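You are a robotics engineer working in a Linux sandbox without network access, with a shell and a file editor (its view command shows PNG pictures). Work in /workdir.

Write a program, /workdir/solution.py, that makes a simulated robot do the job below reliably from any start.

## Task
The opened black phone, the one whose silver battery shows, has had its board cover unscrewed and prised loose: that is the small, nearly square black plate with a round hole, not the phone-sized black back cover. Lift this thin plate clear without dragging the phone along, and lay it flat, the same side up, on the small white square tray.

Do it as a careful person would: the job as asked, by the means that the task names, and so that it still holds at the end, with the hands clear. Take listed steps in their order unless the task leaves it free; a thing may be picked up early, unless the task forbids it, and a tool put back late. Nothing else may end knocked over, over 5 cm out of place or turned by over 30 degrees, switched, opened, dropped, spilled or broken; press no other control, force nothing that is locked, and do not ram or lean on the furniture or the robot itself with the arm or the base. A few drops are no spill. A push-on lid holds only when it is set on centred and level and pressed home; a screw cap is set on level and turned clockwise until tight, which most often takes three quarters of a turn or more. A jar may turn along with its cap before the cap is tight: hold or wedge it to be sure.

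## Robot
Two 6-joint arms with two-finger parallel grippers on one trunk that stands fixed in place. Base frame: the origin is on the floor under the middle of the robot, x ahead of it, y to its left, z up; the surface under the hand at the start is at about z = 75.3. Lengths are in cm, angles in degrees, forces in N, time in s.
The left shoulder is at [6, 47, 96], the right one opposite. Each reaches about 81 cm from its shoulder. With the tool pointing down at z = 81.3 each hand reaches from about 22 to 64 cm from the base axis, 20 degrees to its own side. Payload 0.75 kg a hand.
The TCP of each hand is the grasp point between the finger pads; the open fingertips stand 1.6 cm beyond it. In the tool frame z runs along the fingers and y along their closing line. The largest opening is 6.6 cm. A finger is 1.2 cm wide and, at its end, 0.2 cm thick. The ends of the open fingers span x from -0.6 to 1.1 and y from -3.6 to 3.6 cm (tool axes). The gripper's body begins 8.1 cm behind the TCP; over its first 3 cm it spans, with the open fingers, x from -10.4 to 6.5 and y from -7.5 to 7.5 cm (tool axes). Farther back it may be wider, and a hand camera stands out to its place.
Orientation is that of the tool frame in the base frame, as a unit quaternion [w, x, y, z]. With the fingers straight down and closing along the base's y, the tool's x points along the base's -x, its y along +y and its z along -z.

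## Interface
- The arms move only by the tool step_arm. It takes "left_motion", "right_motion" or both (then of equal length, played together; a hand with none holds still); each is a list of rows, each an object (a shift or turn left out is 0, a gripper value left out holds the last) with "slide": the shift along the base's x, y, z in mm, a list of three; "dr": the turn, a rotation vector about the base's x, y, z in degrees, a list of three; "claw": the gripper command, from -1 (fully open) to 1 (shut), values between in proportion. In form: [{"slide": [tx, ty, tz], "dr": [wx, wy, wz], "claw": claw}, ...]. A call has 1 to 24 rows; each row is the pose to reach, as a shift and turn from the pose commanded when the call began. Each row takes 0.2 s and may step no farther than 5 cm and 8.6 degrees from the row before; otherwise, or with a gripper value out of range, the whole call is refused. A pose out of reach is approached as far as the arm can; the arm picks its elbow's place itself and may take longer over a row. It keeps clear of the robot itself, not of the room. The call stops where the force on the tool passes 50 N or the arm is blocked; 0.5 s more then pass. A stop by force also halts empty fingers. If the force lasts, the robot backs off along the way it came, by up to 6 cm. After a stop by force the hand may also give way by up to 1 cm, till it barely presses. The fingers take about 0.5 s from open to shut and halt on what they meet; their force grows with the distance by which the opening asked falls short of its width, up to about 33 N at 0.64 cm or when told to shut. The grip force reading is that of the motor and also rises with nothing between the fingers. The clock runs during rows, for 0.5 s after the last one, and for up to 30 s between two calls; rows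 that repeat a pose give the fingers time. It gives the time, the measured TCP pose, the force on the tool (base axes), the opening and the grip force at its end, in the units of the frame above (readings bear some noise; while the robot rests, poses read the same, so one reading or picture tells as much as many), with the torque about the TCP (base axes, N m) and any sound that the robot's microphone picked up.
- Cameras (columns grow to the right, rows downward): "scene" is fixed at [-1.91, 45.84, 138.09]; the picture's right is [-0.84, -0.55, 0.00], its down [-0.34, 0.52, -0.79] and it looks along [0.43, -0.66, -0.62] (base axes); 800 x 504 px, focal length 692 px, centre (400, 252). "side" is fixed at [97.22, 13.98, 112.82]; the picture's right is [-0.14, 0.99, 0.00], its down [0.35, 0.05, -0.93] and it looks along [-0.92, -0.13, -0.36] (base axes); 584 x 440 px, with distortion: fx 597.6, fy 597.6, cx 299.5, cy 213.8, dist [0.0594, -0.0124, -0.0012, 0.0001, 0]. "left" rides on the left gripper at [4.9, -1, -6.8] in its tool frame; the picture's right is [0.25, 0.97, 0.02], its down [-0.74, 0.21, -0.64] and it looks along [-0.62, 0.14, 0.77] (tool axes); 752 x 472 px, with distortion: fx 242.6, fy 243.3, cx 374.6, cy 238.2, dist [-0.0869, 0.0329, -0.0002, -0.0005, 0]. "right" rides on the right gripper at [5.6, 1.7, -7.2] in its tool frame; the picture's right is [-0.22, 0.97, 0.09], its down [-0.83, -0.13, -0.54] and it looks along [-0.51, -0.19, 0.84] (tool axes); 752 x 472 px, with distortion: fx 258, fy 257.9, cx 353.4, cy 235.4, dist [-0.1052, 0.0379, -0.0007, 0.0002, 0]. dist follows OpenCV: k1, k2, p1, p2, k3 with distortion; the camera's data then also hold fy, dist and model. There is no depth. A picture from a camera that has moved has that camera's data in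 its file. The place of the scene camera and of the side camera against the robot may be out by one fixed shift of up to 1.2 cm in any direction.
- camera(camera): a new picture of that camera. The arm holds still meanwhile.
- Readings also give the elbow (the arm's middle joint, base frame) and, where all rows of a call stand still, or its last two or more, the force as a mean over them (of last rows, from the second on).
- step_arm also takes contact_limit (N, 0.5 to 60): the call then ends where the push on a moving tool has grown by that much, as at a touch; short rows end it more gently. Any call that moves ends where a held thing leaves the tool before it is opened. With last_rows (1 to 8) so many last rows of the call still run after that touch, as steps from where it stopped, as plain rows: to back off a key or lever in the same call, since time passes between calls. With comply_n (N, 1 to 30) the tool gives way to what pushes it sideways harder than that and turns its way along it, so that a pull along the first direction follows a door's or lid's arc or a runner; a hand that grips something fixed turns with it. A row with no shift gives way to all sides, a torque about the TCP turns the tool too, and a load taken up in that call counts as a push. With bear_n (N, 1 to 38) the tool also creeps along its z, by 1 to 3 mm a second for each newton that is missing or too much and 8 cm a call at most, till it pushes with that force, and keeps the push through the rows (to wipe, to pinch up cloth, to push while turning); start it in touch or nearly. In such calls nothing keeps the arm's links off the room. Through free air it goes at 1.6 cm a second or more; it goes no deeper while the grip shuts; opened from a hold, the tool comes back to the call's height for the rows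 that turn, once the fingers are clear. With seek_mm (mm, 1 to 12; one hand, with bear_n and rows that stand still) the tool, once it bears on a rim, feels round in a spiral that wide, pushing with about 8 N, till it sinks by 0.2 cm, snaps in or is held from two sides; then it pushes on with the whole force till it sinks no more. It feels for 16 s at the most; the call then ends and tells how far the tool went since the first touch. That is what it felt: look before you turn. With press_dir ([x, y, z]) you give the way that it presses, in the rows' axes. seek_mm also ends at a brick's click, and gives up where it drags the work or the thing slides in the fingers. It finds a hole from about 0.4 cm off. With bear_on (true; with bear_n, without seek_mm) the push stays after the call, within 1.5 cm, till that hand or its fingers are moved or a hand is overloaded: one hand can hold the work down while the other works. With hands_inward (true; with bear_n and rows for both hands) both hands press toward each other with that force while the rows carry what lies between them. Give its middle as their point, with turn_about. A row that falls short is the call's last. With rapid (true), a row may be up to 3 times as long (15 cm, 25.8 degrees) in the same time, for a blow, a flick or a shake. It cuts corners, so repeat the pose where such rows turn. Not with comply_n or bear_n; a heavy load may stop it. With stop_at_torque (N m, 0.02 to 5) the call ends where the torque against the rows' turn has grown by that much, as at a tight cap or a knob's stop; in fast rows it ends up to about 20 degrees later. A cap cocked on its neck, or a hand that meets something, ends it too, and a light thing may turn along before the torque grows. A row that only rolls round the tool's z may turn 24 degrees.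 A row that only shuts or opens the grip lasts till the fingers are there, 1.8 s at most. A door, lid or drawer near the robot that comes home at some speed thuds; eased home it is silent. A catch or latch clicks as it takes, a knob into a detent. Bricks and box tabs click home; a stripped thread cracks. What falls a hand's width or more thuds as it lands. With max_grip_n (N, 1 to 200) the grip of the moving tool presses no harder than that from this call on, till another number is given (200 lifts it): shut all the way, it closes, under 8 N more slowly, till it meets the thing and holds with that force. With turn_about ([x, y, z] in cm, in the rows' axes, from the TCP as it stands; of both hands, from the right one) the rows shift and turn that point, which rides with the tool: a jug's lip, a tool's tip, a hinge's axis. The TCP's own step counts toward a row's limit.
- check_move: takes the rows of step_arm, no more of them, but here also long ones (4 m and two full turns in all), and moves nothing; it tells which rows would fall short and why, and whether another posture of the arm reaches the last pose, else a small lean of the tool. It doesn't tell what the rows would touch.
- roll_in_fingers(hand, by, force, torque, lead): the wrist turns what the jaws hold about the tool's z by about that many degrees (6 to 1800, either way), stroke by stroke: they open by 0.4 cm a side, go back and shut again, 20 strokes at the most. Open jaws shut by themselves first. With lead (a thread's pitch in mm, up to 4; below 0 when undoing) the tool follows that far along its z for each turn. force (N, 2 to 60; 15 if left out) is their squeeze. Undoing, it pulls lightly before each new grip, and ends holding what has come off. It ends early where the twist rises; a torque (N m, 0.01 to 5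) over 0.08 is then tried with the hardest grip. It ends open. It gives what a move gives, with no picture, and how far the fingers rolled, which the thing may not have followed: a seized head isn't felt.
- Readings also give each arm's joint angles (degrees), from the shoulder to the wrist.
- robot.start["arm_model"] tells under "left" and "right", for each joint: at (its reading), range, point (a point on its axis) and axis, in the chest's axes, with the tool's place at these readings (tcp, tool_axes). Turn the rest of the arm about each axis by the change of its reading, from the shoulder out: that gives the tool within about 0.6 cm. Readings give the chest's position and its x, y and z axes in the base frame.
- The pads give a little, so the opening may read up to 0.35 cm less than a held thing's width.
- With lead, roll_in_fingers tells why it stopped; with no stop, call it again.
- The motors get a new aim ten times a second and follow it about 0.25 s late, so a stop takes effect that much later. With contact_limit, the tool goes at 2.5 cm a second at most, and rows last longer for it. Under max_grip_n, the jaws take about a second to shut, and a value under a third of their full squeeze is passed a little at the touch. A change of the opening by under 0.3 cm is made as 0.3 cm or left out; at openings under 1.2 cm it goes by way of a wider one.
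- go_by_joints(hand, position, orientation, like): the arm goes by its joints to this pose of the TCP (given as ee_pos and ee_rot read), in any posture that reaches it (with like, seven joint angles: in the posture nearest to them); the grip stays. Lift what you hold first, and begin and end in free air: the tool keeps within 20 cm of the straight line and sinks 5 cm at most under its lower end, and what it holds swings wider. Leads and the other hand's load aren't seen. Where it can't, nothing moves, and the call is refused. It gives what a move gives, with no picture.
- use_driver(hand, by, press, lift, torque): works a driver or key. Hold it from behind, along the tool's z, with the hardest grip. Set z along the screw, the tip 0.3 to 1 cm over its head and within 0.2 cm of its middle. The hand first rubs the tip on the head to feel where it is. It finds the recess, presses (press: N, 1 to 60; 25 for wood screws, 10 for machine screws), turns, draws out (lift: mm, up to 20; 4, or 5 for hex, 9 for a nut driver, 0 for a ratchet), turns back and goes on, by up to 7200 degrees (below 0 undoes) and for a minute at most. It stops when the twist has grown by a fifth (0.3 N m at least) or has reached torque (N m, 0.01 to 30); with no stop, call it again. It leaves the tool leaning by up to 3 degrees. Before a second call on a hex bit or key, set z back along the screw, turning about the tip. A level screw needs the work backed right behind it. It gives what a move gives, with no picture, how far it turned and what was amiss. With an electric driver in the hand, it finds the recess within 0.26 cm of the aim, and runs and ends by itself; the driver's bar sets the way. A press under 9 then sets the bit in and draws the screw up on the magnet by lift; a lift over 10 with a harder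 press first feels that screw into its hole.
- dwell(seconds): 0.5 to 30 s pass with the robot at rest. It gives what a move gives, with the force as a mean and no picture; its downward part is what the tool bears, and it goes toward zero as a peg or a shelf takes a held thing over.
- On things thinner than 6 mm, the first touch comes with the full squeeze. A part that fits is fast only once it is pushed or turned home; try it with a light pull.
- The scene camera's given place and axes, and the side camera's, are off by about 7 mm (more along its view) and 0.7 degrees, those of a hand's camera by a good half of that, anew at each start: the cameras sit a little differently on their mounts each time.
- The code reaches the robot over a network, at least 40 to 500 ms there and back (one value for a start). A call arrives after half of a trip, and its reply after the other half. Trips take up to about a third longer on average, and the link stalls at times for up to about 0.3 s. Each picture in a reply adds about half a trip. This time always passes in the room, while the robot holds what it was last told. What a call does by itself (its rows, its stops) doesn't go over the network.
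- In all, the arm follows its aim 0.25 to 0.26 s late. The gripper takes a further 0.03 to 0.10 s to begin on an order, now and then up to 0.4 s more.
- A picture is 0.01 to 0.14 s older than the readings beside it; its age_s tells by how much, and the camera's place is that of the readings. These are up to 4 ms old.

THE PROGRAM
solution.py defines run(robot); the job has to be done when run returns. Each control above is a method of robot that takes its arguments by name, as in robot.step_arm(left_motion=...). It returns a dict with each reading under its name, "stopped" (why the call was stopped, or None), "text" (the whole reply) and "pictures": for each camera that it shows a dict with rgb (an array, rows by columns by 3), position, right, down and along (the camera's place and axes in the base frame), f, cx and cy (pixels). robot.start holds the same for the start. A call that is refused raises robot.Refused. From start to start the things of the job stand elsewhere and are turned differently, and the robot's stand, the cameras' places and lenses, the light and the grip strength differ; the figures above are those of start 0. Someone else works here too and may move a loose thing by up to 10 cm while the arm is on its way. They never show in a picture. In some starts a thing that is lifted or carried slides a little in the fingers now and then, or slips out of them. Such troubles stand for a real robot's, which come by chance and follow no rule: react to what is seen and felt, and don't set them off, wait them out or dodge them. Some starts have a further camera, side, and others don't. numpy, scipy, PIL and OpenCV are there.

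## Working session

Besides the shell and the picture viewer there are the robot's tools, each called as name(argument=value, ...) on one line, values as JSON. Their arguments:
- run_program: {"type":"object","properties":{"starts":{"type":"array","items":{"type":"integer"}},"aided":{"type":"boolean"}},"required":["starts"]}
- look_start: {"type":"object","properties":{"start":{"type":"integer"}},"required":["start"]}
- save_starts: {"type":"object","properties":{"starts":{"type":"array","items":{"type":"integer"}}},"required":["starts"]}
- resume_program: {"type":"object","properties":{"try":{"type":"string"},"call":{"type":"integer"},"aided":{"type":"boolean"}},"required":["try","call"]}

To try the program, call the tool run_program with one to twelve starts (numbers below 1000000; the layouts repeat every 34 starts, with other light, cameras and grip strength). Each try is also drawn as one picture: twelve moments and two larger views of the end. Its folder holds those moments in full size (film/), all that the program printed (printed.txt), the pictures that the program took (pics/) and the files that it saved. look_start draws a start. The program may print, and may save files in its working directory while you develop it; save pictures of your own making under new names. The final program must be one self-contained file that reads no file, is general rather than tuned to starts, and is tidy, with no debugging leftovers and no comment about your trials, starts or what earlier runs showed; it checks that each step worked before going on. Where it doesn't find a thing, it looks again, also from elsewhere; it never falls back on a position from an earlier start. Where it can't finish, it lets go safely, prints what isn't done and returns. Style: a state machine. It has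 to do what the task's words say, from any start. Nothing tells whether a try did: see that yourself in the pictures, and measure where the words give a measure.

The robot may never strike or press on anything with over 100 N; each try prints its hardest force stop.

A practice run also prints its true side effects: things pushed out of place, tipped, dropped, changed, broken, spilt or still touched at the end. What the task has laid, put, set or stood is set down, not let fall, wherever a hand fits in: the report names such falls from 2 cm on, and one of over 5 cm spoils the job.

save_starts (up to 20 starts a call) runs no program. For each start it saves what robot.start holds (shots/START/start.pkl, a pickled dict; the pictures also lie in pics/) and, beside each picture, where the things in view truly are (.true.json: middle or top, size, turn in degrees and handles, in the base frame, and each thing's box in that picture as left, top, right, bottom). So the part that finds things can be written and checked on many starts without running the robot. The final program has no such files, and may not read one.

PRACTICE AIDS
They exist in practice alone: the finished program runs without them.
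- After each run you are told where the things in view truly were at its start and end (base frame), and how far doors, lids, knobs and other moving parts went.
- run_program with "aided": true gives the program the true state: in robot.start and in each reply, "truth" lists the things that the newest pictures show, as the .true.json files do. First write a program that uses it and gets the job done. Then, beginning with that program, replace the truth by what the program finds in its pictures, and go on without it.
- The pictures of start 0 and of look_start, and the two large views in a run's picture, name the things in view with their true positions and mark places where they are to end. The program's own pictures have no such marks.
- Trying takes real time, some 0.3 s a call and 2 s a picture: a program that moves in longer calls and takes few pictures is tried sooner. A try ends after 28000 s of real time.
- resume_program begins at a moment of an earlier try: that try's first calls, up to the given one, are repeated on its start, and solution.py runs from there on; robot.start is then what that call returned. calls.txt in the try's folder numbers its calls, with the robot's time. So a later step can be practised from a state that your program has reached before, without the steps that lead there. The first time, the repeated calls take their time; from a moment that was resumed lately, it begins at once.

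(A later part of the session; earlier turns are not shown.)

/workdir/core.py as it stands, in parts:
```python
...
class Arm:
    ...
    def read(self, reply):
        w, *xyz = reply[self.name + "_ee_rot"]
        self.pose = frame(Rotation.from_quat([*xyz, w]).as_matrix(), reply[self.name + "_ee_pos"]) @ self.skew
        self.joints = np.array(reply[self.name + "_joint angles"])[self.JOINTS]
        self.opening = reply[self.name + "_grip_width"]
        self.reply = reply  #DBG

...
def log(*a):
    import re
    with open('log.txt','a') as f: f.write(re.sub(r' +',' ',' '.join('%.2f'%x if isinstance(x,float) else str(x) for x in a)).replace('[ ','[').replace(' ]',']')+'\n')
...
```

run_program(starts=[41,51,63,68,45,49,67,62])

```text
start 41: the program ran to its end; ended at 423 s after 338 calls; force stops 0; side effects: none; picture: runs/013_start41/film.png
truly, at the start (base frame, cm): board cover middle [33.7, 16.8, 76.0], turned 96.0 degrees; battery tray middle [46.3, -16.2, 75.4], turned 159.0 degrees; open phone middle [38.0, 16.7, 75.5], turned 96.0 degrees; phone battery middle [39.2, 16.9, 75.8], turned 96.0 degrees; speaker cover middle [44.4, 17.5, 75.9], turned 96.0 degrees; screw dish middle [51.2, 17.4, 76.0], turned 63.0 degrees; phone middle [56.0, -21.0, 79.2], turned 155.0 degrees; phone middle [57.0, -21.4, 79.3], turned 155.0 degrees; phone middle [58.0, -21.2, 79.3], turned 155.0 degrees; phone middle [58.9, -21.5, 79.3], turned 155.0 degrees; phone frame middle [59.9, -21.5, 79.4], turned 155.0 degrees; phone middle [61.1, -21.2, 78.9], turned 155.0 degrees; phone middle [62.2, -20.7, 78.8], turned 155.0 degrees; phone middle [62.9, -21.3, 79.4], turned 155.0 degrees; phone screen middle [63.4, -21.2, 79.2], turned 153.0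 degrees; wrist strap middle [61.3, -1.6, 76.1], its own corners [[68.6, -2.0, 76.0], [68.4, 0.0, 76.0], [68.4, 0.0, 75.9], [68.6, -2.0, 75.9]], 54% lying open
truly, at the end (base frame, cm): board cover middle [46.2, -16.2, 75.7], turned 159.0 degrees; battery tray middle [46.2, -16.0, 75.4], turned 159.0 degrees; phone middle [56.0, -21.0, 79.2], turned 155.0 degrees; phone middle [57.0, -21.4, 79.3], turned 155.0 degrees; phone middle [58.0, -21.2, 79.3], turned 155.0 degrees; phone middle [58.9, -21.5, 79.3], turned 155.0 degrees; phone frame middle [59.9, -21.5, 79.4], turned 155.0 degrees; phone middle [61.1, -21.2, 78.9], turned 155.0 degrees; phone middle [62.2, -20.7, 78.8], turned 155.0 degrees; phone middle [62.9, -21.3, 79.4], turned 155.0 degrees; phone screen middle [63.4, -21.2, 79.2], turned 153.0 degrees; phone middle [64.1, -21.6, 79.2], turned 155.0 degrees; phone middle [65.3, -20.2, 79.3], turned 155.0 degrees; phone middle [66.2, -21.6, 79.3], turned 155.0 degrees; phone middle [67.0, -20.4, 78.9], turned 155.0 degrees; phone middle [67.8, -20.3, 79.4], turned 179.0 degrees
truly, parts that move: key tag turns from -85 (shut) to 85 (open) degrees: -0.3 at the start, -0.3 to -0.3 on the way, -0.3 at the end; swivel cap turns from 0 (shut) to 360 (open) degrees: 0 at the start, 0 to 0 on the way, 0 at the end; batteries drawer slides from 0 (shut) to 90 (open) mm: 0 at the start, 0 to 0 on the way, 0 at the end; chain link turns from -85 (shut) to 85 (open) degrees: -0 at the start, -0 to -0 on the way, -0 at the end; chain link turns from -85 (shut) to 85 (open) degrees: 0.1 at the start, 0.1 to 0.1 on the way, 0.1 at the end; chain link turns from -85 (shut) to 85 (open) degrees: 0 at the start, 0 to 0 on the way, 0 at the end; chain link turns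 from -85 (shut) to 85 (open) degrees: 0.1 at the start, 0.1 to 0.1 on the way, 0.1 at the end
Done: the board cover lies flat on the tray.

start 51: the program ran to its end; ended at 295 s after 178 calls; force stops 0; side effects: none; picture: runs/013_start51/film.png
truly, at the start (base frame, cm): board cover middle [34.0, 14.0, 76.5], turned 91.0 degrees; battery tray middle [39.5, -16.2, 75.8], turned -169.0 degrees; phone battery middle [39.6, 13.6, 76.3], turned 91.0 degrees; open phone middle [38.4, 13.5, 76.0], turned 91.0 degrees; speaker cover middle [44.9, 13.6, 76.3], turned 91.0 degrees; phone middle [52.3, -26.6, 79.7], turned 141.0 degrees; phone middle [53.2, -27.1, 79.8], turned 141.0 degrees; phone middle [54.3, -27.0, 79.8], turned 141.0 degrees; phone middle [55.2, -27.4, 79.8], turned 141.0 degrees; phone frame middle [56.2, -27.5, 79.8], turned 141.0 degrees; screw dish middle [53.4, 16.8, 76.5], turned 137.0 degrees; phone middle [58.6, -26.8, 79.3], turned 141.0 degrees; phone middle [59.2, -27.5, 79.9], turned 141.0 degrees; phone screen middle [59.8, -27.5, 79.8], turned 139.0 degrees; phone middle [60.4, -28.0, 79.7], turned 141.0 degrees; phone middle [61.8, -26.7, 79.8], turned 141.0 degrees
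truly, at the end (base frame, cm): board cover middle [39.6, -16.3, 76.1], turned 11.0 degrees; battery tray middle [39.5, -16.3, 75.8], turned -169.0 degrees; phone middle [52.3, -26.6, 79.7], turned 141.0 degrees; phone middle [53.2, -27.1, 79.8], turned 141.0 degrees; phone middle [55.2, -27.4, 79.8], turned 141.0 degrees; phone frame middle [56.2, -27.5, 79.8], turned 141.0 degrees; wrist strap middle [59.9, -6.9, 76.6], its own corners [[67.1, -8.0, 76.5], [67.1, -6.0, 76.5], [67.1, -6.0, 76.3], [67.1, -8.0, 76.3]], 54% lying open; phone middle [59.2, -27.5, 79.9], turned 141.0 degrees; wrist strap middle [60.9, -4.7, 76.4], its own corners [[67.2, -7.3, 76.0], [67.7, -5.2, 76.0], [67.7, -5.2, 75.9], [67.2, -7.3, 75.9]], 61% lying open; key tag middle [61.8, -7.5, 75.9], turned to -0.3 degrees (shut -85.0, open 85.0); phone middle [61.8, -26.7, 79.8], turned 141.0 degrees; phone middle [62.6, -28.2, 79.8], turned 141.0 degrees; phone middle [64.3, -27.0, 79.9], turned 154.0 degrees; bottle cap middle [50.1, 62.2, 89.3], turned 91.0 degrees; glitter phone middle [66.2, -29.2, 84.1], turned 169.0 degrees; cardboard box middle [64.2, -29.5, 80.3], turned 85.0 degrees
truly, parts that move: key tag turns from -85 (shut) to 85 (open) degrees: -0.3 at the start, -0.3 to -0.3 on the way, -0.3 at the end; chain link turns from -85 (shut) to 85 (open) degrees: 0.1 at the start, 0.1 to 0.1 on the way, 0.1 at the end; batteries drawer slides from 0 (shut) to 90 (open) mm: 0 at the start, 0 to 0 on the way, 0 at the end; swabs drawer slides from 0 (shut) to 90 (open) mm: 0 at the start, 0 to 0 on the way, 0 at the end
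Done: the board cover lies flat on the tray.

start 63: the program ran to its end; ended at 159 s after 114 calls; force stops 0; side effects: none; picture: runs/013_start63/film.png
truly, at the start (base frame, cm): board cover middle [33.1, 5.6, 75.4], turned 87.0 degrees; battery tray middle [24.4, -9.5, 74.8], turned -100.0 degrees; phone middle [53.1, -31.7, 78.8], turned 127.0 degrees; phone middle [54.0, -32.1, 78.7], turned 127.0 degrees; open phone middle [37.4, 4.9, 75.0], turned 87.0 degrees; phone battery middle [38.6, 4.8, 75.2], turned 87.0 degrees; phone middle [54.7, -32.9, 78.8], turned 127.0 degrees; wrist strap middle [57.4, -17.1, 75.6], its own corners [[64.5, -18.7, 75.5], [64.7, -16.7, 75.4], [64.7, -16.7, 75.3], [64.5, -18.7, 75.3]], 54% lying open; phone frame middle [55.6, -33.4, 78.6], turned 127.0 degrees; speaker cover middle [43.9, 4.5, 75.3], turned 87.0 degrees; wrist strap middle [58.6, -14.9, 75.4], its own corners [[64.7, -18.0, 75.0], [65.4, -16.0, 75.0], [65.3, -16.0, 74.9], [64.7, -18.0, 74.9]], 61% lying open; phone middle [56.8, -33.8, 78.4], turned 127.0 degrees; key tag middle [59.3, -17.9, 74.9], turned to -0.3 degrees (shut -85.0, open 85.0); phone middle [58.0, -33.9, 78.2], turned 127.0 degrees; phone middle [58.2, -34.8, 78.8], turned 127.0 degrees; screw dish middle [49.9, 5.2, 75.4], turned 86.0 degrees
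truly, at the end (base frame, cm): board cover middle [24.2, -9.6, 75.0], turned 40.0 degrees; battery tray middle [24.4, -9.5, 74.8], turned -100.0 degrees; open phone middle [37.3, 4.7, 75.0], turned 87.0 degrees; phone battery middle [38.5, 4.6, 75.2], turned 87.0 degrees; speaker cover middle [43.8, 4.3, 75.3], turned 87.0 degrees; screw dish middle [49.9, 5.2, 75.4], turned 86.0 degrees; phone middle [52.4, -30.9, 78.7], turned 127.0 degrees; wrist strap middle [57.4, -17.1, 75.6], its own corners [[64.5, -18.7, 75.5], [64.7, -16.7, 75.4], [64.7, -16.7, 75.3], [64.5, -18.7, 75.3]], 54% lying open; phone middle [53.1, -31.7, 78.8], turned 127.0 degrees; wrist strap middle [58.6, -14.9, 75.4], its own corners [[64.7, -18.0, 75.0], [65.4, -16.0, 75.0], [65.3, -16.0, 74.9], [64.7, -18.0, 74.9]], 61% lying open; phone middle [54.0, -32.1, 78.7], turned 127.0 degrees; phone middle [54.7, -32.9, 78.8], turned 127.0 degrees; phone frame middle [55.6, -33.4, 78.6], turned 127.0 degrees; back cover middle [61.2, -5.3, 75.1], turned -144.0 degrees; phone middle [56.8, -33.8, 78.4], turned 127.0 degrees; glitter phone middle [63.7, -39.4, 83.1], turned 143.0 degrees
truly, parts that move: key tag turns from -85 (shut) to 85 (open) degrees: -0.3 at the start, -0.3 to -0.3 on the way, -0.3 at the end
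Done: the board cover lies flat on the tray.

start 68: the program ran to its end; ended at 272 s after 164 calls; force stops 0; side effects: none; picture: runs/013_start68/film.png
truly, at the start (base frame, cm): board cover middle [38.5, 6.4, 76.1], turned 88.0 degrees; battery tray middle [42.5, -6.8, 75.4], turned 11.0 degrees; phone middle [54.4, -39.2, 79.3], turned 165.0 degrees; phone battery middle [44.0, 5.7, 75.9], turned 88.0 degrees; phone middle [55.4, -39.2, 79.4], turned 165.0 degrees; open phone middle [42.8, 5.7, 75.6], turned 88.0 degrees; phone middle [56.3, -38.9, 79.3], turned 162.0 degrees; speaker cover middle [49.3, 5.4, 75.9], turned 88.0 degrees; phone middle [57.3, -38.9, 79.4], turned 156.0 degrees; phone frame middle [58.2, -38.6, 79.4], turned 156.0 degrees; phone middle [59.2, -38.0, 79.0], turned 162.0 degrees; screw dish middle [56.1, 7.5, 76.1], turned 110.0 degrees; phone middle [60.0, -37.2, 78.8], turned 162.0 degrees; phone middle [60.9, -37.6, 79.4], turned 161.0 degrees; phone middle [62.8, -35.9, 79.3], turned -170.0 degrees; phone middle [62.0, -37.6, 79.3], turned 162.0 degrees
truly, at the end (base frame, cm): board cover middle [42.6, -6.7, 75.7], turned -169.0 degrees; battery tray middle [42.4, -6.8, 75.4], turned 11.0 degrees; phone battery middle [43.9, 5.8, 75.9], turned 87.0 degrees; speaker cover middle [49.2, 5.6, 75.9], turned 87.0 degrees; open phone middle [42.7, 5.9, 75.6], turned 87.0 degrees; screw dish middle [56.1, 7.5, 76.1], turned 110.0 degrees; wrist strap middle [63.1, -15.9, 76.2], its own corners [[70.3, -17.5, 76.1], [70.4, -15.5, 76.1], [70.4, -15.5, 75.9], [70.3, -17.5, 75.9]], 54% lying open; wrist strap middle [64.3, -13.8, 76.0], its own corners [[70.4, -16.8, 75.6], [71.0, -14.8, 75.6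], [71.0, -14.8, 75.5], [70.4, -16.8, 75.5]], 61% lying open; back cover middle [66.8, -4.2, 75.8], turned -144.0 degrees; bottle cap middle [52.4, 55.4, 88.9], turned 96.0 degrees; distilled water bottle middle [52.4, 55.4, 82.3], turned 96.0 degrees; black screwdriver middle [73.9, 7.2, 76.1], turned -62.0 degrees; swivel cap middle [70.5, 13.6, 76.1], turned to 0.0 degrees (shut 0.0, open 360.0); swabs drawer middle [33.0, 76.0, 87.5], slid to -0.0 (shut 0.0, open 9.0); batteries drawer middle [44.6, 75.6, 87.5], slid to 0.0 (shut 0.0, open 9.0); cameras drawer middle [33.0, 76.0, 82.3], slid to 0.0 (shut 0.0, open 9.0)
truly, parts that move: key tag turns from -85 (shut) to 85 (open) degrees: -0.3 at the start, -0.3 to -0.3 on the way, -0.3 at the end; swabs drawer slides from 0 (shut) to 90 (open) mm: -0 at the start, -0 to -0 on the way, -0 at the end; batteries drawer slides from 0 (shut) to 90 (open) mm: 0 at the start, 0 to 0 on the way, 0 at the end; swivel cap turns from 0 (shut) to 360 (open) degrees: 0 at the start, 0 to 0 on the way, 0 at the end; cameras drawer slides from 0 (shut) to 90 (open) mm: 0 at the start, 0 to 0 on the way, 0 at the end; chain link turns from -85 (shut) to 85 (open) degrees: 0 at the start, 0 to 0 on the way, 0 at the end
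Done: the board cover lies flat on the tray.

start 45: the program ran to its end; ended at 380 s after 305 calls; force stops 0; side effects: none; picture: runs/013_start45/film.png
truly, at the start (base frame, cm): board cover middle [31.2, 2.8, 76.2], turned 88.0 degrees; battery tray middle [37.1, -29.0, 75.6], turned -98.0 degrees; phone battery middle [36.7, 2.1, 76.0], turned 88.0 degrees; open phone middle [35.5, 2.1, 75.7], turned 88.0 degrees; speaker cover middle [42.0, 1.9, 76.1], turned 88.0 degrees; phone middle [51.0, -31.6, 79.5], turned 122.0 degrees; phone middle [51.5, -32.5, 79.6], turned 122.0 degrees; phone middle [52.4, -33.1, 79.5], turned 122.0 degrees; phone middle [52.9, -33.9, 79.6], turned 122.0 degrees; phone frame middle [53.7, -34.5, 79.4], turned 122.0 degrees; phone middle [54.8, -35.1, 79.2], turned 122.0 degrees; screw dish middle [48.9, 9.0, 76.2], turned 72.0 degrees; phone middle [56.1, -36.3, 79.6], turned 122.0 degrees; phone middle [56.0, -35.4, 79.0], turned 122.0 degrees; phone screen middle [56.6, -36.6, 79.3], turned 120.0 degrees; phone middle [56.8, -37.3, 79.5], turned 122.0 degrees
truly, at the end (base frame, cm): board cover middle [37.1, -28.9, 75.8], turned 82.0 degrees; battery tray middle [37.1, -29.0, 75.6], turned -98.0 degrees; phone middle [51.0, -31.6, 79.5], turned 122.0 degrees; phone middle [51.5, -32.5, 79.6], turned 122.0 degrees; phone middle [52.4, -33.1, 79.5], turned 122.0 degrees; phone middle [52.9, -33.9, 79.6], turned 122.0 degrees; phone frame middle [53.7, -34.5, 79.4], turned 122.0 degrees; phone middle [54.8, -35.1, 79.2], turned 122.0 degrees; phone middle [56.0, -35.4, 79.0], turned 122.0 degrees; phone middle [56.1, -36.3, 79.6], turned 122.0 degrees; phone screen middle [56.6, -36.6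, 79.3], turned 120.0 degrees; wrist strap middle [55.9, -19.4, 76.3], its own corners [[63.1, -20.9, 76.2], [63.2, -18.9, 76.2], [63.2, -18.9, 76.1], [63.1, -20.9, 76.1]], 54% lying open; phone middle [56.8, -37.3, 79.5], turned 122.0 degrees; phone middle [58.7, -37.1, 79.5], turned 122.0 degrees; bottle cap middle [49.6, 50.1, 89.0], turned 88.0 degrees; key tag middle [57.8, -20.1, 75.7], turned to -0.3 degrees (shut -85.0, open 85.0)
truly, parts that move: key tag turns from -85 (shut) to 85 (open) degrees: -0.3 at the start, -0.3 to -0.3 on the way, -0.3 at the end; batteries drawer slides from 0 (shut) to 90 (open) mm: 0 at the start, 0 to 0 on the way, 0 at the end; boards drawer slides from 0 (shut) to 90 (open) mm: 0 at the start, 0 to 0 on the way, 0 at the end; swivel cap turns from 0 (shut) to 360 (open) degrees: 0 at the start, 0 to 0 on the way, 0 at the end
Done: the board cover lies flat on the tray.

start 49: the program ran to its end; ended at 165 s after 128 calls; force stops 0; side effects: none; picture: runs/013_start49/film.png
truly, at the start (base frame, cm): board cover middle [34.9, 3.6, 76.3], turned 89.0 degrees; battery tray middle [36.3, -17.9, 75.6], turned -69.0 degrees; phone middle [58.2, -31.0, 79.5], turned 105.0 degrees; phone middle [58.5, -31.9, 79.6], turned 105.0 degrees; phone middle [59.2, -32.7, 79.6], turned 105.0 degrees; phone middle [59.5, -33.6, 79.6], turned 104.0 degrees; phone frame middle [60.2, -34.3, 79.7], turned 105.0 degrees; open phone middle [39.2, 3.0, 75.8], turned 89.0 degrees; phone battery middle [40.4, 3.0, 76.1], turned 89.0 degrees; phone middle [61.1, -35.1, 79.2], turned 105.0 degrees; phone middle [62.0, -36.5, 79.7], turned 103.0 degrees; phone middle [62.1, -35.6, 79.1], turned 105.0 degrees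; wrist strap middle [59.9, -18.3, 76.4], its own corners [[67.1, -19.7, 76.3], [67.1, -17.7, 76.3], [67.1, -17.7, 76.1], [67.1, -19.7, 76.2]], 54% lying open; phone screen middle [62.4, -36.9, 79.4], turned 104.0 degrees; phone middle [62.5, -37.6, 79.5], turned 105.0 degrees; speaker cover middle [45.7, 2.8, 76.1], turned 89.0 degrees
truly, at the end (base frame, cm): board cover middle [36.7, -17.7, 75.9], turned 112.0 degrees; battery tray middle [36.7, -17.8, 75.6], turned -69.0 degrees; bottle cap middle [47.4, 54.1, 89.1], turned 94.0 degrees; phone battery middle [40.4, 3.0, 76.1], turned 89.0 degrees; open phone middle [39.2, 3.0, 75.8], turned 89.0 degrees; speaker cover middle [45.7, 2.9, 76.1], turned 89.0 degrees; wrist strap middle [59.9, -18.3, 76.4], its own corners [[67.1, -19.7, 76.3], [67.1, -17.7, 76.3], [67.1, -17.7, 76.1], [67.1, -19.7, 76.2]], 54% lying open; wrist strap middle [61.0, -16.1, 76.3], its own corners [[67.2, -19.0, 75.9], [67.8, -16.9, 75.8], [67.8, -16.9, 75.7], [67.2, -19.0, 75.7]], 61% lying open; phone middle [58.2, -31.0, 79.5], turned 105.0 degrees; key tag middle [61.8, -19.0, 75.7], turned to -0.3 degrees (shut -85.0, open 85.0); phone middle [58.5, -31.9, 79.6], turned 105.0 degrees; phone middle [59.2, -32.7, 79.6], turned 105.0 degrees; back cover middle [63.3, -6.4, 76.0], turned -142.0 degrees; phone middle [59.5, -33.6, 79.6], turned 104.0 degrees; distilled water bottle middle [47.4, 54.1, 82.5], turned 94.0 degrees; phone frame middle [60.2, -34.3, 79.7], turned 105.0 degrees
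truly, parts that move: key tag turns from -85 (shut) to 85 (open) degrees: -0.3 at the start, -0.3 to -0.3 on the way, -0.3 at the end; swabs drawer slides from 0 (shut) to 90 (open) mm: 0 at the start, 0 to 0 on the way, 0 at the end; batteries drawer slides from 0 (shut) to 90 (open) mm: 0 at the start, 0 to 0 on the way, 0 at the end; cameras drawer slides from 0 (shut) to 90 (open) mm: 0 at the start, 0 to 0 on the way, 0 at the end; boards drawer slides from 0 (shut) to 90 (open) mm: 0 at the start, 0 to 0 on the way, 0 at the end; chain link turns from -85 (shut) to 85 (open) degrees: 0 at the start, 0 to 0.1 on the way, 0 at the end; chain link turns from -85 (shut) to 85 (open) degrees: 0.1 at the start, 0.1 to 0.1 on the way, 0.1 at the end; chain link turns from -85 (shut) to 85 (open) degrees: 0 at the start, 0 to 0 on the way, 0 at the end
Done: the board cover lies flat on the tray.

start 67: the program ran to its end; ended at 132 s after 124 calls; force stops 0; side effects: none; picture: runs/013_start67/film.png
truly, at the start (base frame, cm): board cover middle [41.7, 9.0, 75.5], turned 86.0 degrees; battery tray middle [32.8, -9.6, 74.8], turned -143.0 degrees; open phone middle [46.0, 8.2, 75.0], turned 86.0 degrees; phone battery middle [47.2, 8.1, 75.3], turned 86.0 degrees; speaker cover middle [52.5, 7.7, 75.3], turned 86.0 degrees; phone middle [60.5, -27.9, 78.7], turned 125.0 degrees; screw dish middle [59.9, 8.3, 75.4], turned 81.0 degrees; phone middle [61.0, -28.8, 78.8], turned 125.0 degrees; phone middle [61.9, -29.4, 78.8], turned 125.0 degrees; wrist strap middle [65.6, -14.1, 75.6], its own corners [[72.7, -15.9, 75.5], [72.9, -13.9, 75.5], [72.9, -13.9, 75.4], [72.7, -15.9, 75.4]], 54% lying open; phone middle [62.4, -30.2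, 78.8], turned 125.0 degrees; phone frame middle [63.3, -30.8, 78.8], turned 125.0 degrees; wrist strap middle [66.8, -12.0, 75.5], its own corners [[72.8, -15.2, 75.1], [73.6, -13.2, 75.1], [73.5, -13.2, 74.9], [72.8, -15.2, 74.9]], 61% lying open; key tag middle [67.5, -14.9, 75.0], turned to -0.3 degrees (shut -85.0, open 85.0); phone middle [64.4, -31.4, 78.4], turned 125.0 degrees; phone middle [65.5, -31.6, 78.3], turned 125.0 degrees
truly, at the end (base frame, cm): board cover middle [32.9, -9.6, 75.1], turned 77.0 degrees; battery tray middle [32.9, -9.6, 74.8], turned -143.0 degrees; open phone middle [45.7, 8.2, 75.0], turned 86.0 degrees; phone battery middle [46.9, 8.1, 75.3], turned 86.0 degrees; speaker cover middle [52.2, 7.7, 75.3], turned 86.0 degrees; phone middle [60.5, -27.9, 78.7], turned 125.0 degrees; phone middle [61.0, -28.8, 78.8], turned 125.0 degrees; phone middle [61.9, -29.4, 78.8], turned 125.0 degrees; wrist strap middle [65.6, -14.1, 75.6], its own corners [[72.7, -15.9, 75.5], [72.9, -13.9, 75.5], [72.9, -13.9, 75.4], [72.7, -15.9, 75.4]], 54% lying open; phone middle [62.4, -30.2, 78.8], turned 125.0 degrees; wrist strap middle [66.8, -12.0, 75.5], its own corners [[72.8, -15.2, 75.1], [73.6, -13.2, 75.1], [73.5, -13.2, 74.9], [72.8, -15.2, 74.9]], 61% lying open; phone frame middle [63.3, -30.8, 78.8], turned 125.0 degrees; screw dish middle [59.9, 8.3, 75.4], turned 81.0 degrees; tool pot middle [54.2, -58.0, 79.2], turned 84.0 degrees; key tag middle [67.5, -14.9, 75.0], turned to -0.3 degrees (shut -85.0, open 85.0); phone middle [64.4, -31.4, 78.4], turned 125.0 degrees
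truly, parts that move: key tag turns from -85 (shut) to 85 (open) degrees: -0.3 at the start, -0.3 to -0.3 on the way, -0.3 at the end
Done: the board cover lies flat on the tray.

start 62: the program ran to its end; ended at 137 s after 102 calls; force stops 0; side effects: none; picture: runs/013_start62/film.png
truly, at the start (base frame, cm): board cover middle [29.5, 8.7, 74.8], turned 90.0 degrees; battery tray middle [25.1, -10.4, 74.2], turned -72.0 degrees; speaker cover middle [40.3, 8.2, 74.7], turned 90.0 degrees; phone battery middle [35.0, 8.2, 74.6], turned 90.0 degrees; open phone middle [33.8, 8.2, 74.4], turned 90.0 degrees; screw dish middle [49.0, 16.8, 74.8], turned 107.0 degrees; phone middle [47.9, -32.1, 78.1], turned 156.0 degrees; phone middle [48.8, -32.6, 78.2], turned 156.0 degrees; phone middle [49.8, -32.6, 78.1], turned 155.0 degrees; phone middle [50.7, -33.0, 78.2], turned 153.0 degrees; phone frame middle [51.6, -33.1, 78.2], turned 155.0 degrees; phone middle [52.8, -33.0, 77.8], turned 155.0 degrees; swivel cap middle [59.2, 18.7, 74.9], turned to 0.0 degrees (shut 0.0, open 360.0); phone middle [53.9, -32.7, 77.6], turned 155.0 degrees; phone middle [54.5, -33.4, 78.2], turned 155.0 degrees; phone middle [55.6, -33.9, 78.1], turned 155.0 degrees
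truly, at the end (base frame, cm): board cover middle [25.1, -10.0, 74.4], turned 168.0 degrees; battery tray middle [25.1, -10.1, 74.2], turned -73.0 degrees; open phone middle [33.7, 8.2, 74.4], turned 90.0 degrees; phone battery middle [34.9, 8.2, 74.6], turned 90.0 degrees; bottle cap middle [46.1, 53.7, 87.7], turned 134.0 degrees; speaker cover middle [40.2, 8.1, 74.7], turned 90.0 degrees; distilled water bottle middle [46.1, 53.7, 81.0], turned 134.0 degrees; wrist strap middle [54.8, -12.7, 75.0], its own corners [[62.1, -14.0, 74.9], [62.1, -12.0, 74.8], [62.1, -12.0, 74.7], [62.1, -14.0, 74.7]], 54% lying open; wrist strap middle [55.9, -10.5, 74.8], its own corners [[62.2, -13.3, 74.4], [62.7, -11.2, 74.4], [62.7, -11.3, 74.3], [62.2, -13.3, 74.3]], 61% lying open; key tag middle [56.8, -13.4, 74.3], turned to -0.3 degrees (shut -85.0, open 85.0); back cover middle [58.1, -0.8, 74.5], turned -141.0 degrees; screw dish middle [49.0, 16.8, 74.8], turned 107.0 degrees; phone middle [48.8, -32.6, 78.2], turned 156.0 degrees; phone middle [49.8, -32.6, 78.1], turned 155.0 degrees; phone middle [50.7, -33.0, 78.2], turned 153.0 degrees; batteries drawer middle [33.1, 78.1, 86.3], slid to 0.0 (shut 0.0, open 9.0)
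truly, parts that move: swivel cap turns from 0 (shut) to 360 (open) degrees: 0 at the start, 0 to 0 on the way, 0 at the end; key tag turns from -85 (shut) to 85 (open) degrees: -0.3 at the start, -0.3 to -0.3 on the way, -0.3 at the end; batteries drawer slides from 0 (shut) to 90 (open) mm: 0 at the start, 0 to 0 on the way, 0 at the end
Done: the board cover lies flat on the tray.
```

```bash
cd /workdir; python3 lg.py 013 s; grep -c force runs/013*/log.txt | tr '\n' ' '; grep -h ^force runs/013*/log.txt | head -12
```

```text
# 013_start41
sur app (l180,0) (l180,0) tou pin 5.21 lif !SLIP bac tou pin 5.21 lif car !SLIP bac tou pin 5.21 lif car res app (r0,9) (r0,9) tou !LostSight() bac app (r0,9) (r0,0) app (r0,0) (r0,0) tou pin 5.21 lif !SLIP bac tou pin 5.21 lif car set rel ins [-0.05 0.16 0.47] [-1.17 -0.43 0.18] wit 417.40 Done:
# 013_start45
sur app (r0,0) (r0,0) tou pin 5.21 lif !SLIP bac tou pin 5.21 lif car !SLIP bac tou pin 5.21 lif car !SLIP bac app (r0,0) (r0,0) tou !LostSight() bac app (r0,0) (r0,3) tou pin 5.21 lif car !SLIP bac tou pin 5.21 lif car !SLIP bac tou pin 5.21 lif car set rel ins [0.13 0.04 0.42] [-0.11 0.26 0.15] wit 372.60 Done:
# 013_start49
sur app (r0,12) (r0,0) tou bac tou pin 5.20 lif car set rel ins [-0. 0.01 0.21] [-1.63 0.52 179.92] wit 159.30 Done:
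# 013_start51
sur app (l0,0) (l0,0) tou pin 5.19 lif car res app (r0,3) (r0,0) tou pin 5.19 lif car set rel ins [0.12 -0.03 0.42] [0.1 0.22 0.34] wit 288.60 Done:
# 013_start62
sur app (r0,18) (r0,18) tou pin 5.21 lif car set rel ins [0.06 -0.01 0.37] [2.56 0.06 59.84] wit 131.20 Done:
# 013_start63
sur app (l180,30) (l180,36) tou bac tou pin 5.21 lif car set rel ins [0.06 -0.13 0.41] [1.07 -1.73 139.84] wit 152.60 Done:
# 013_start67
sur app (l180,15) (l180,18) tou bac tou pin 5.20 lif car set rel ins [-0.1 0.04 0.38] [-0.17 -1.35 39.88] wit 127.70 Done:
# 013_start68
sur app (r0,9) (r0,15) tou pin 5.21 lif car !SLIP bac app (r180,9) (r0,0) app (r0,0) (r0,0) tou pin 5.21 lif car set rel ins [0.19 0. 0.38] [-1.25 -1.34 179.94] wit 265.40 Done:
runs/013_start41/log.txt:43 runs/013_start45/log.txt:34 runs/013_start49/log.txt:31 runs/013_start51/log.txt:36 runs/013_start62/log.txt:11 runs/013_start63/log.txt:5 runs/013_start67/log.txt:17 runs/013_start68/log.txt:49 force [-8.8, 11.5, 11.6] 77.61
force [-10.7, 12.1, 12.4] 77.62
force [-12.0, 15.6, 2.2] 79.35
force [-13.1, 17.6, 2.1] 79.37
force [14.3, -18.6, -5.6] 79.54
force [16.7, -19.6, -0.6] 77.18
force [15.0, -15.7, -2.6] 77.18
force [13.0, -12.3, -6.5] 77.19
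force [15.1, -16.7, -6.2] 77.48
force [12.0, -15.1, 1.6] 77.21
force [17.2, -12.8, 1.8] 98.79
force [-12.9, -16.6, 0.5] 90.41
```

```bash
cd /workdir && cat > st.py <<'EOF'
import sys,glob,re,numpy as np
for d in sorted(sum([glob.glob(f'runs/{p}*') for p in sys.argv[1:]],[])):
    L=[l for l in open(d+'/log.txt').read().split('\n') if l.startswith(('carry','hover','== set','label','land','== rel','== pinch'))]
    z=[float(l.split()[3]) for l in L if l.startswith('carry')]
    g=[L[i+1].split()[1] for i,l in enumerate(L[:-1]) if l.startswith('== set')]
    e=[L[i-1].split()[1] for i,l in enumerate(L) if l.startswith('== rel')]
    print(d[5:],'z range %.1f..%.1f'%(min(z)-np.median(z),max(z)-np.median(z)),'first gap',g[:2],'end gap',e)
EOF
python3 st.py 012 013; grep -v -E "^(force|wind|tray|in hand)" runs/013_start41/log.txt | grep -B12 -A8 LostSight | cut -c1-80;  grep -v -E "^(force|wind|tray|in hand)" runs/013_start45/log.txt | grep -B12 -A6 LostSight | cut -c1-80
```

```text
012_start10 z range -0.5..0.3 first gap ['1.95'] end gap ['-0.04']
012_start16 z range -0.3..0.4 first gap ['2.15'] end gap ['-0.02']
012_start18 z range -0.9..0.6 first gap ['1.81'] end gap ['0.18']
012_start20 z range -0.9..0.4 first gap [] end gap []
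012_start29 z range -0.4..0.2 first gap ['2.11'] end gap ['0.07']
012_start31 z range -0.2..0.4 first gap ['2.33'] end gap ['-0.08']
012_start5 z range -0.1..0.3 first gap ['2.32'] end gap ['0.04']
012_start7 z range -0.5..0.4 first gap ['2.33', '2.42'] end gap []
013_start41 z range -0.2..1.0 first gap ['2.30'] end gap ['-0.01']
013_start45 z range -0.5..0.3 first gap ['2.24'] end gap ['-0.21']
013_start49 z range -0.1..0.1 first gap ['2.24'] end gap ['-0.13']
013_start51 z range -0.2..0.5 first gap ['2.37'] end gap ['-0.08']
013_start62 z range -0.5..0.2 first gap ['2.38'] end gap ['-0.01']
013_start63 z range -0.2..0.2 first gap ['2.34'] end gap ['0.20']
013_start67 z range -0.3..0.1 first gap ['2.48'] end gap ['0.07']
013_start68 z range -0.4..1.3 first gap ['1.78'] end gap ['0.07']
== pinch 145.20
pinch 5.21 8.60 [-0.08 0.01 0.06] [-0.09 -0.05 0.21]
== lift 148.00
== carry 157.60
carry [39.6 3.7 77.9 92. 1.6] 5.21 9.00 False
== rest 157.60
== approach 185.40
grip right 0 9
fingers [0.63 -0.11 -0.61 0.01 0.03 0.22] [1. 1.]
seen [39.7 4.3 75.2 92. 1.3]
grip right 0 9
== touch 226.20
trouble LostSight()
== back_off 234.10
seen None
== approach 242.00
grip right 0 9
fingers [0.63 -0.11 -0.61 -0.01 0.07 0.21] [1. 1.]
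seen [30.5 2.6 74.8 92. 2.5]
grip right 0 0
== approach 253.60
carry [34.6 0.7 78.2 85. 1.9] 5.21 0.00 True
carry [36.4 -2.3 78.6 84. 0.5] 5.21 0.00 True
carry [37.9 -6.1 78.1 84. 0.1] 5.21 0.00 True
trouble Blocked('stopped in row 6 (right hand): the held thing left the tool; th
== back_off 159.20
seen None
== approach 167.30
grip right 0 0
fingers [0.17 -0.25 0.03 0.01 -0.03 0.05] [1. 1.]
seen [38.6 -7.5 75.8 84. 1.1]
grip right 0 0
== touch 177.00
trouble LostSight()
== back_off 185.80
seen [32.1 -10.6 75.3 85. 1.9]
== approach 195.10
grip right 0 0
fingers [0.17 -0.25 0.03 0.03 -0.03 0.07] [1. 1.]
seen [32.5 -10.6 75.8 84. 0.6]
```

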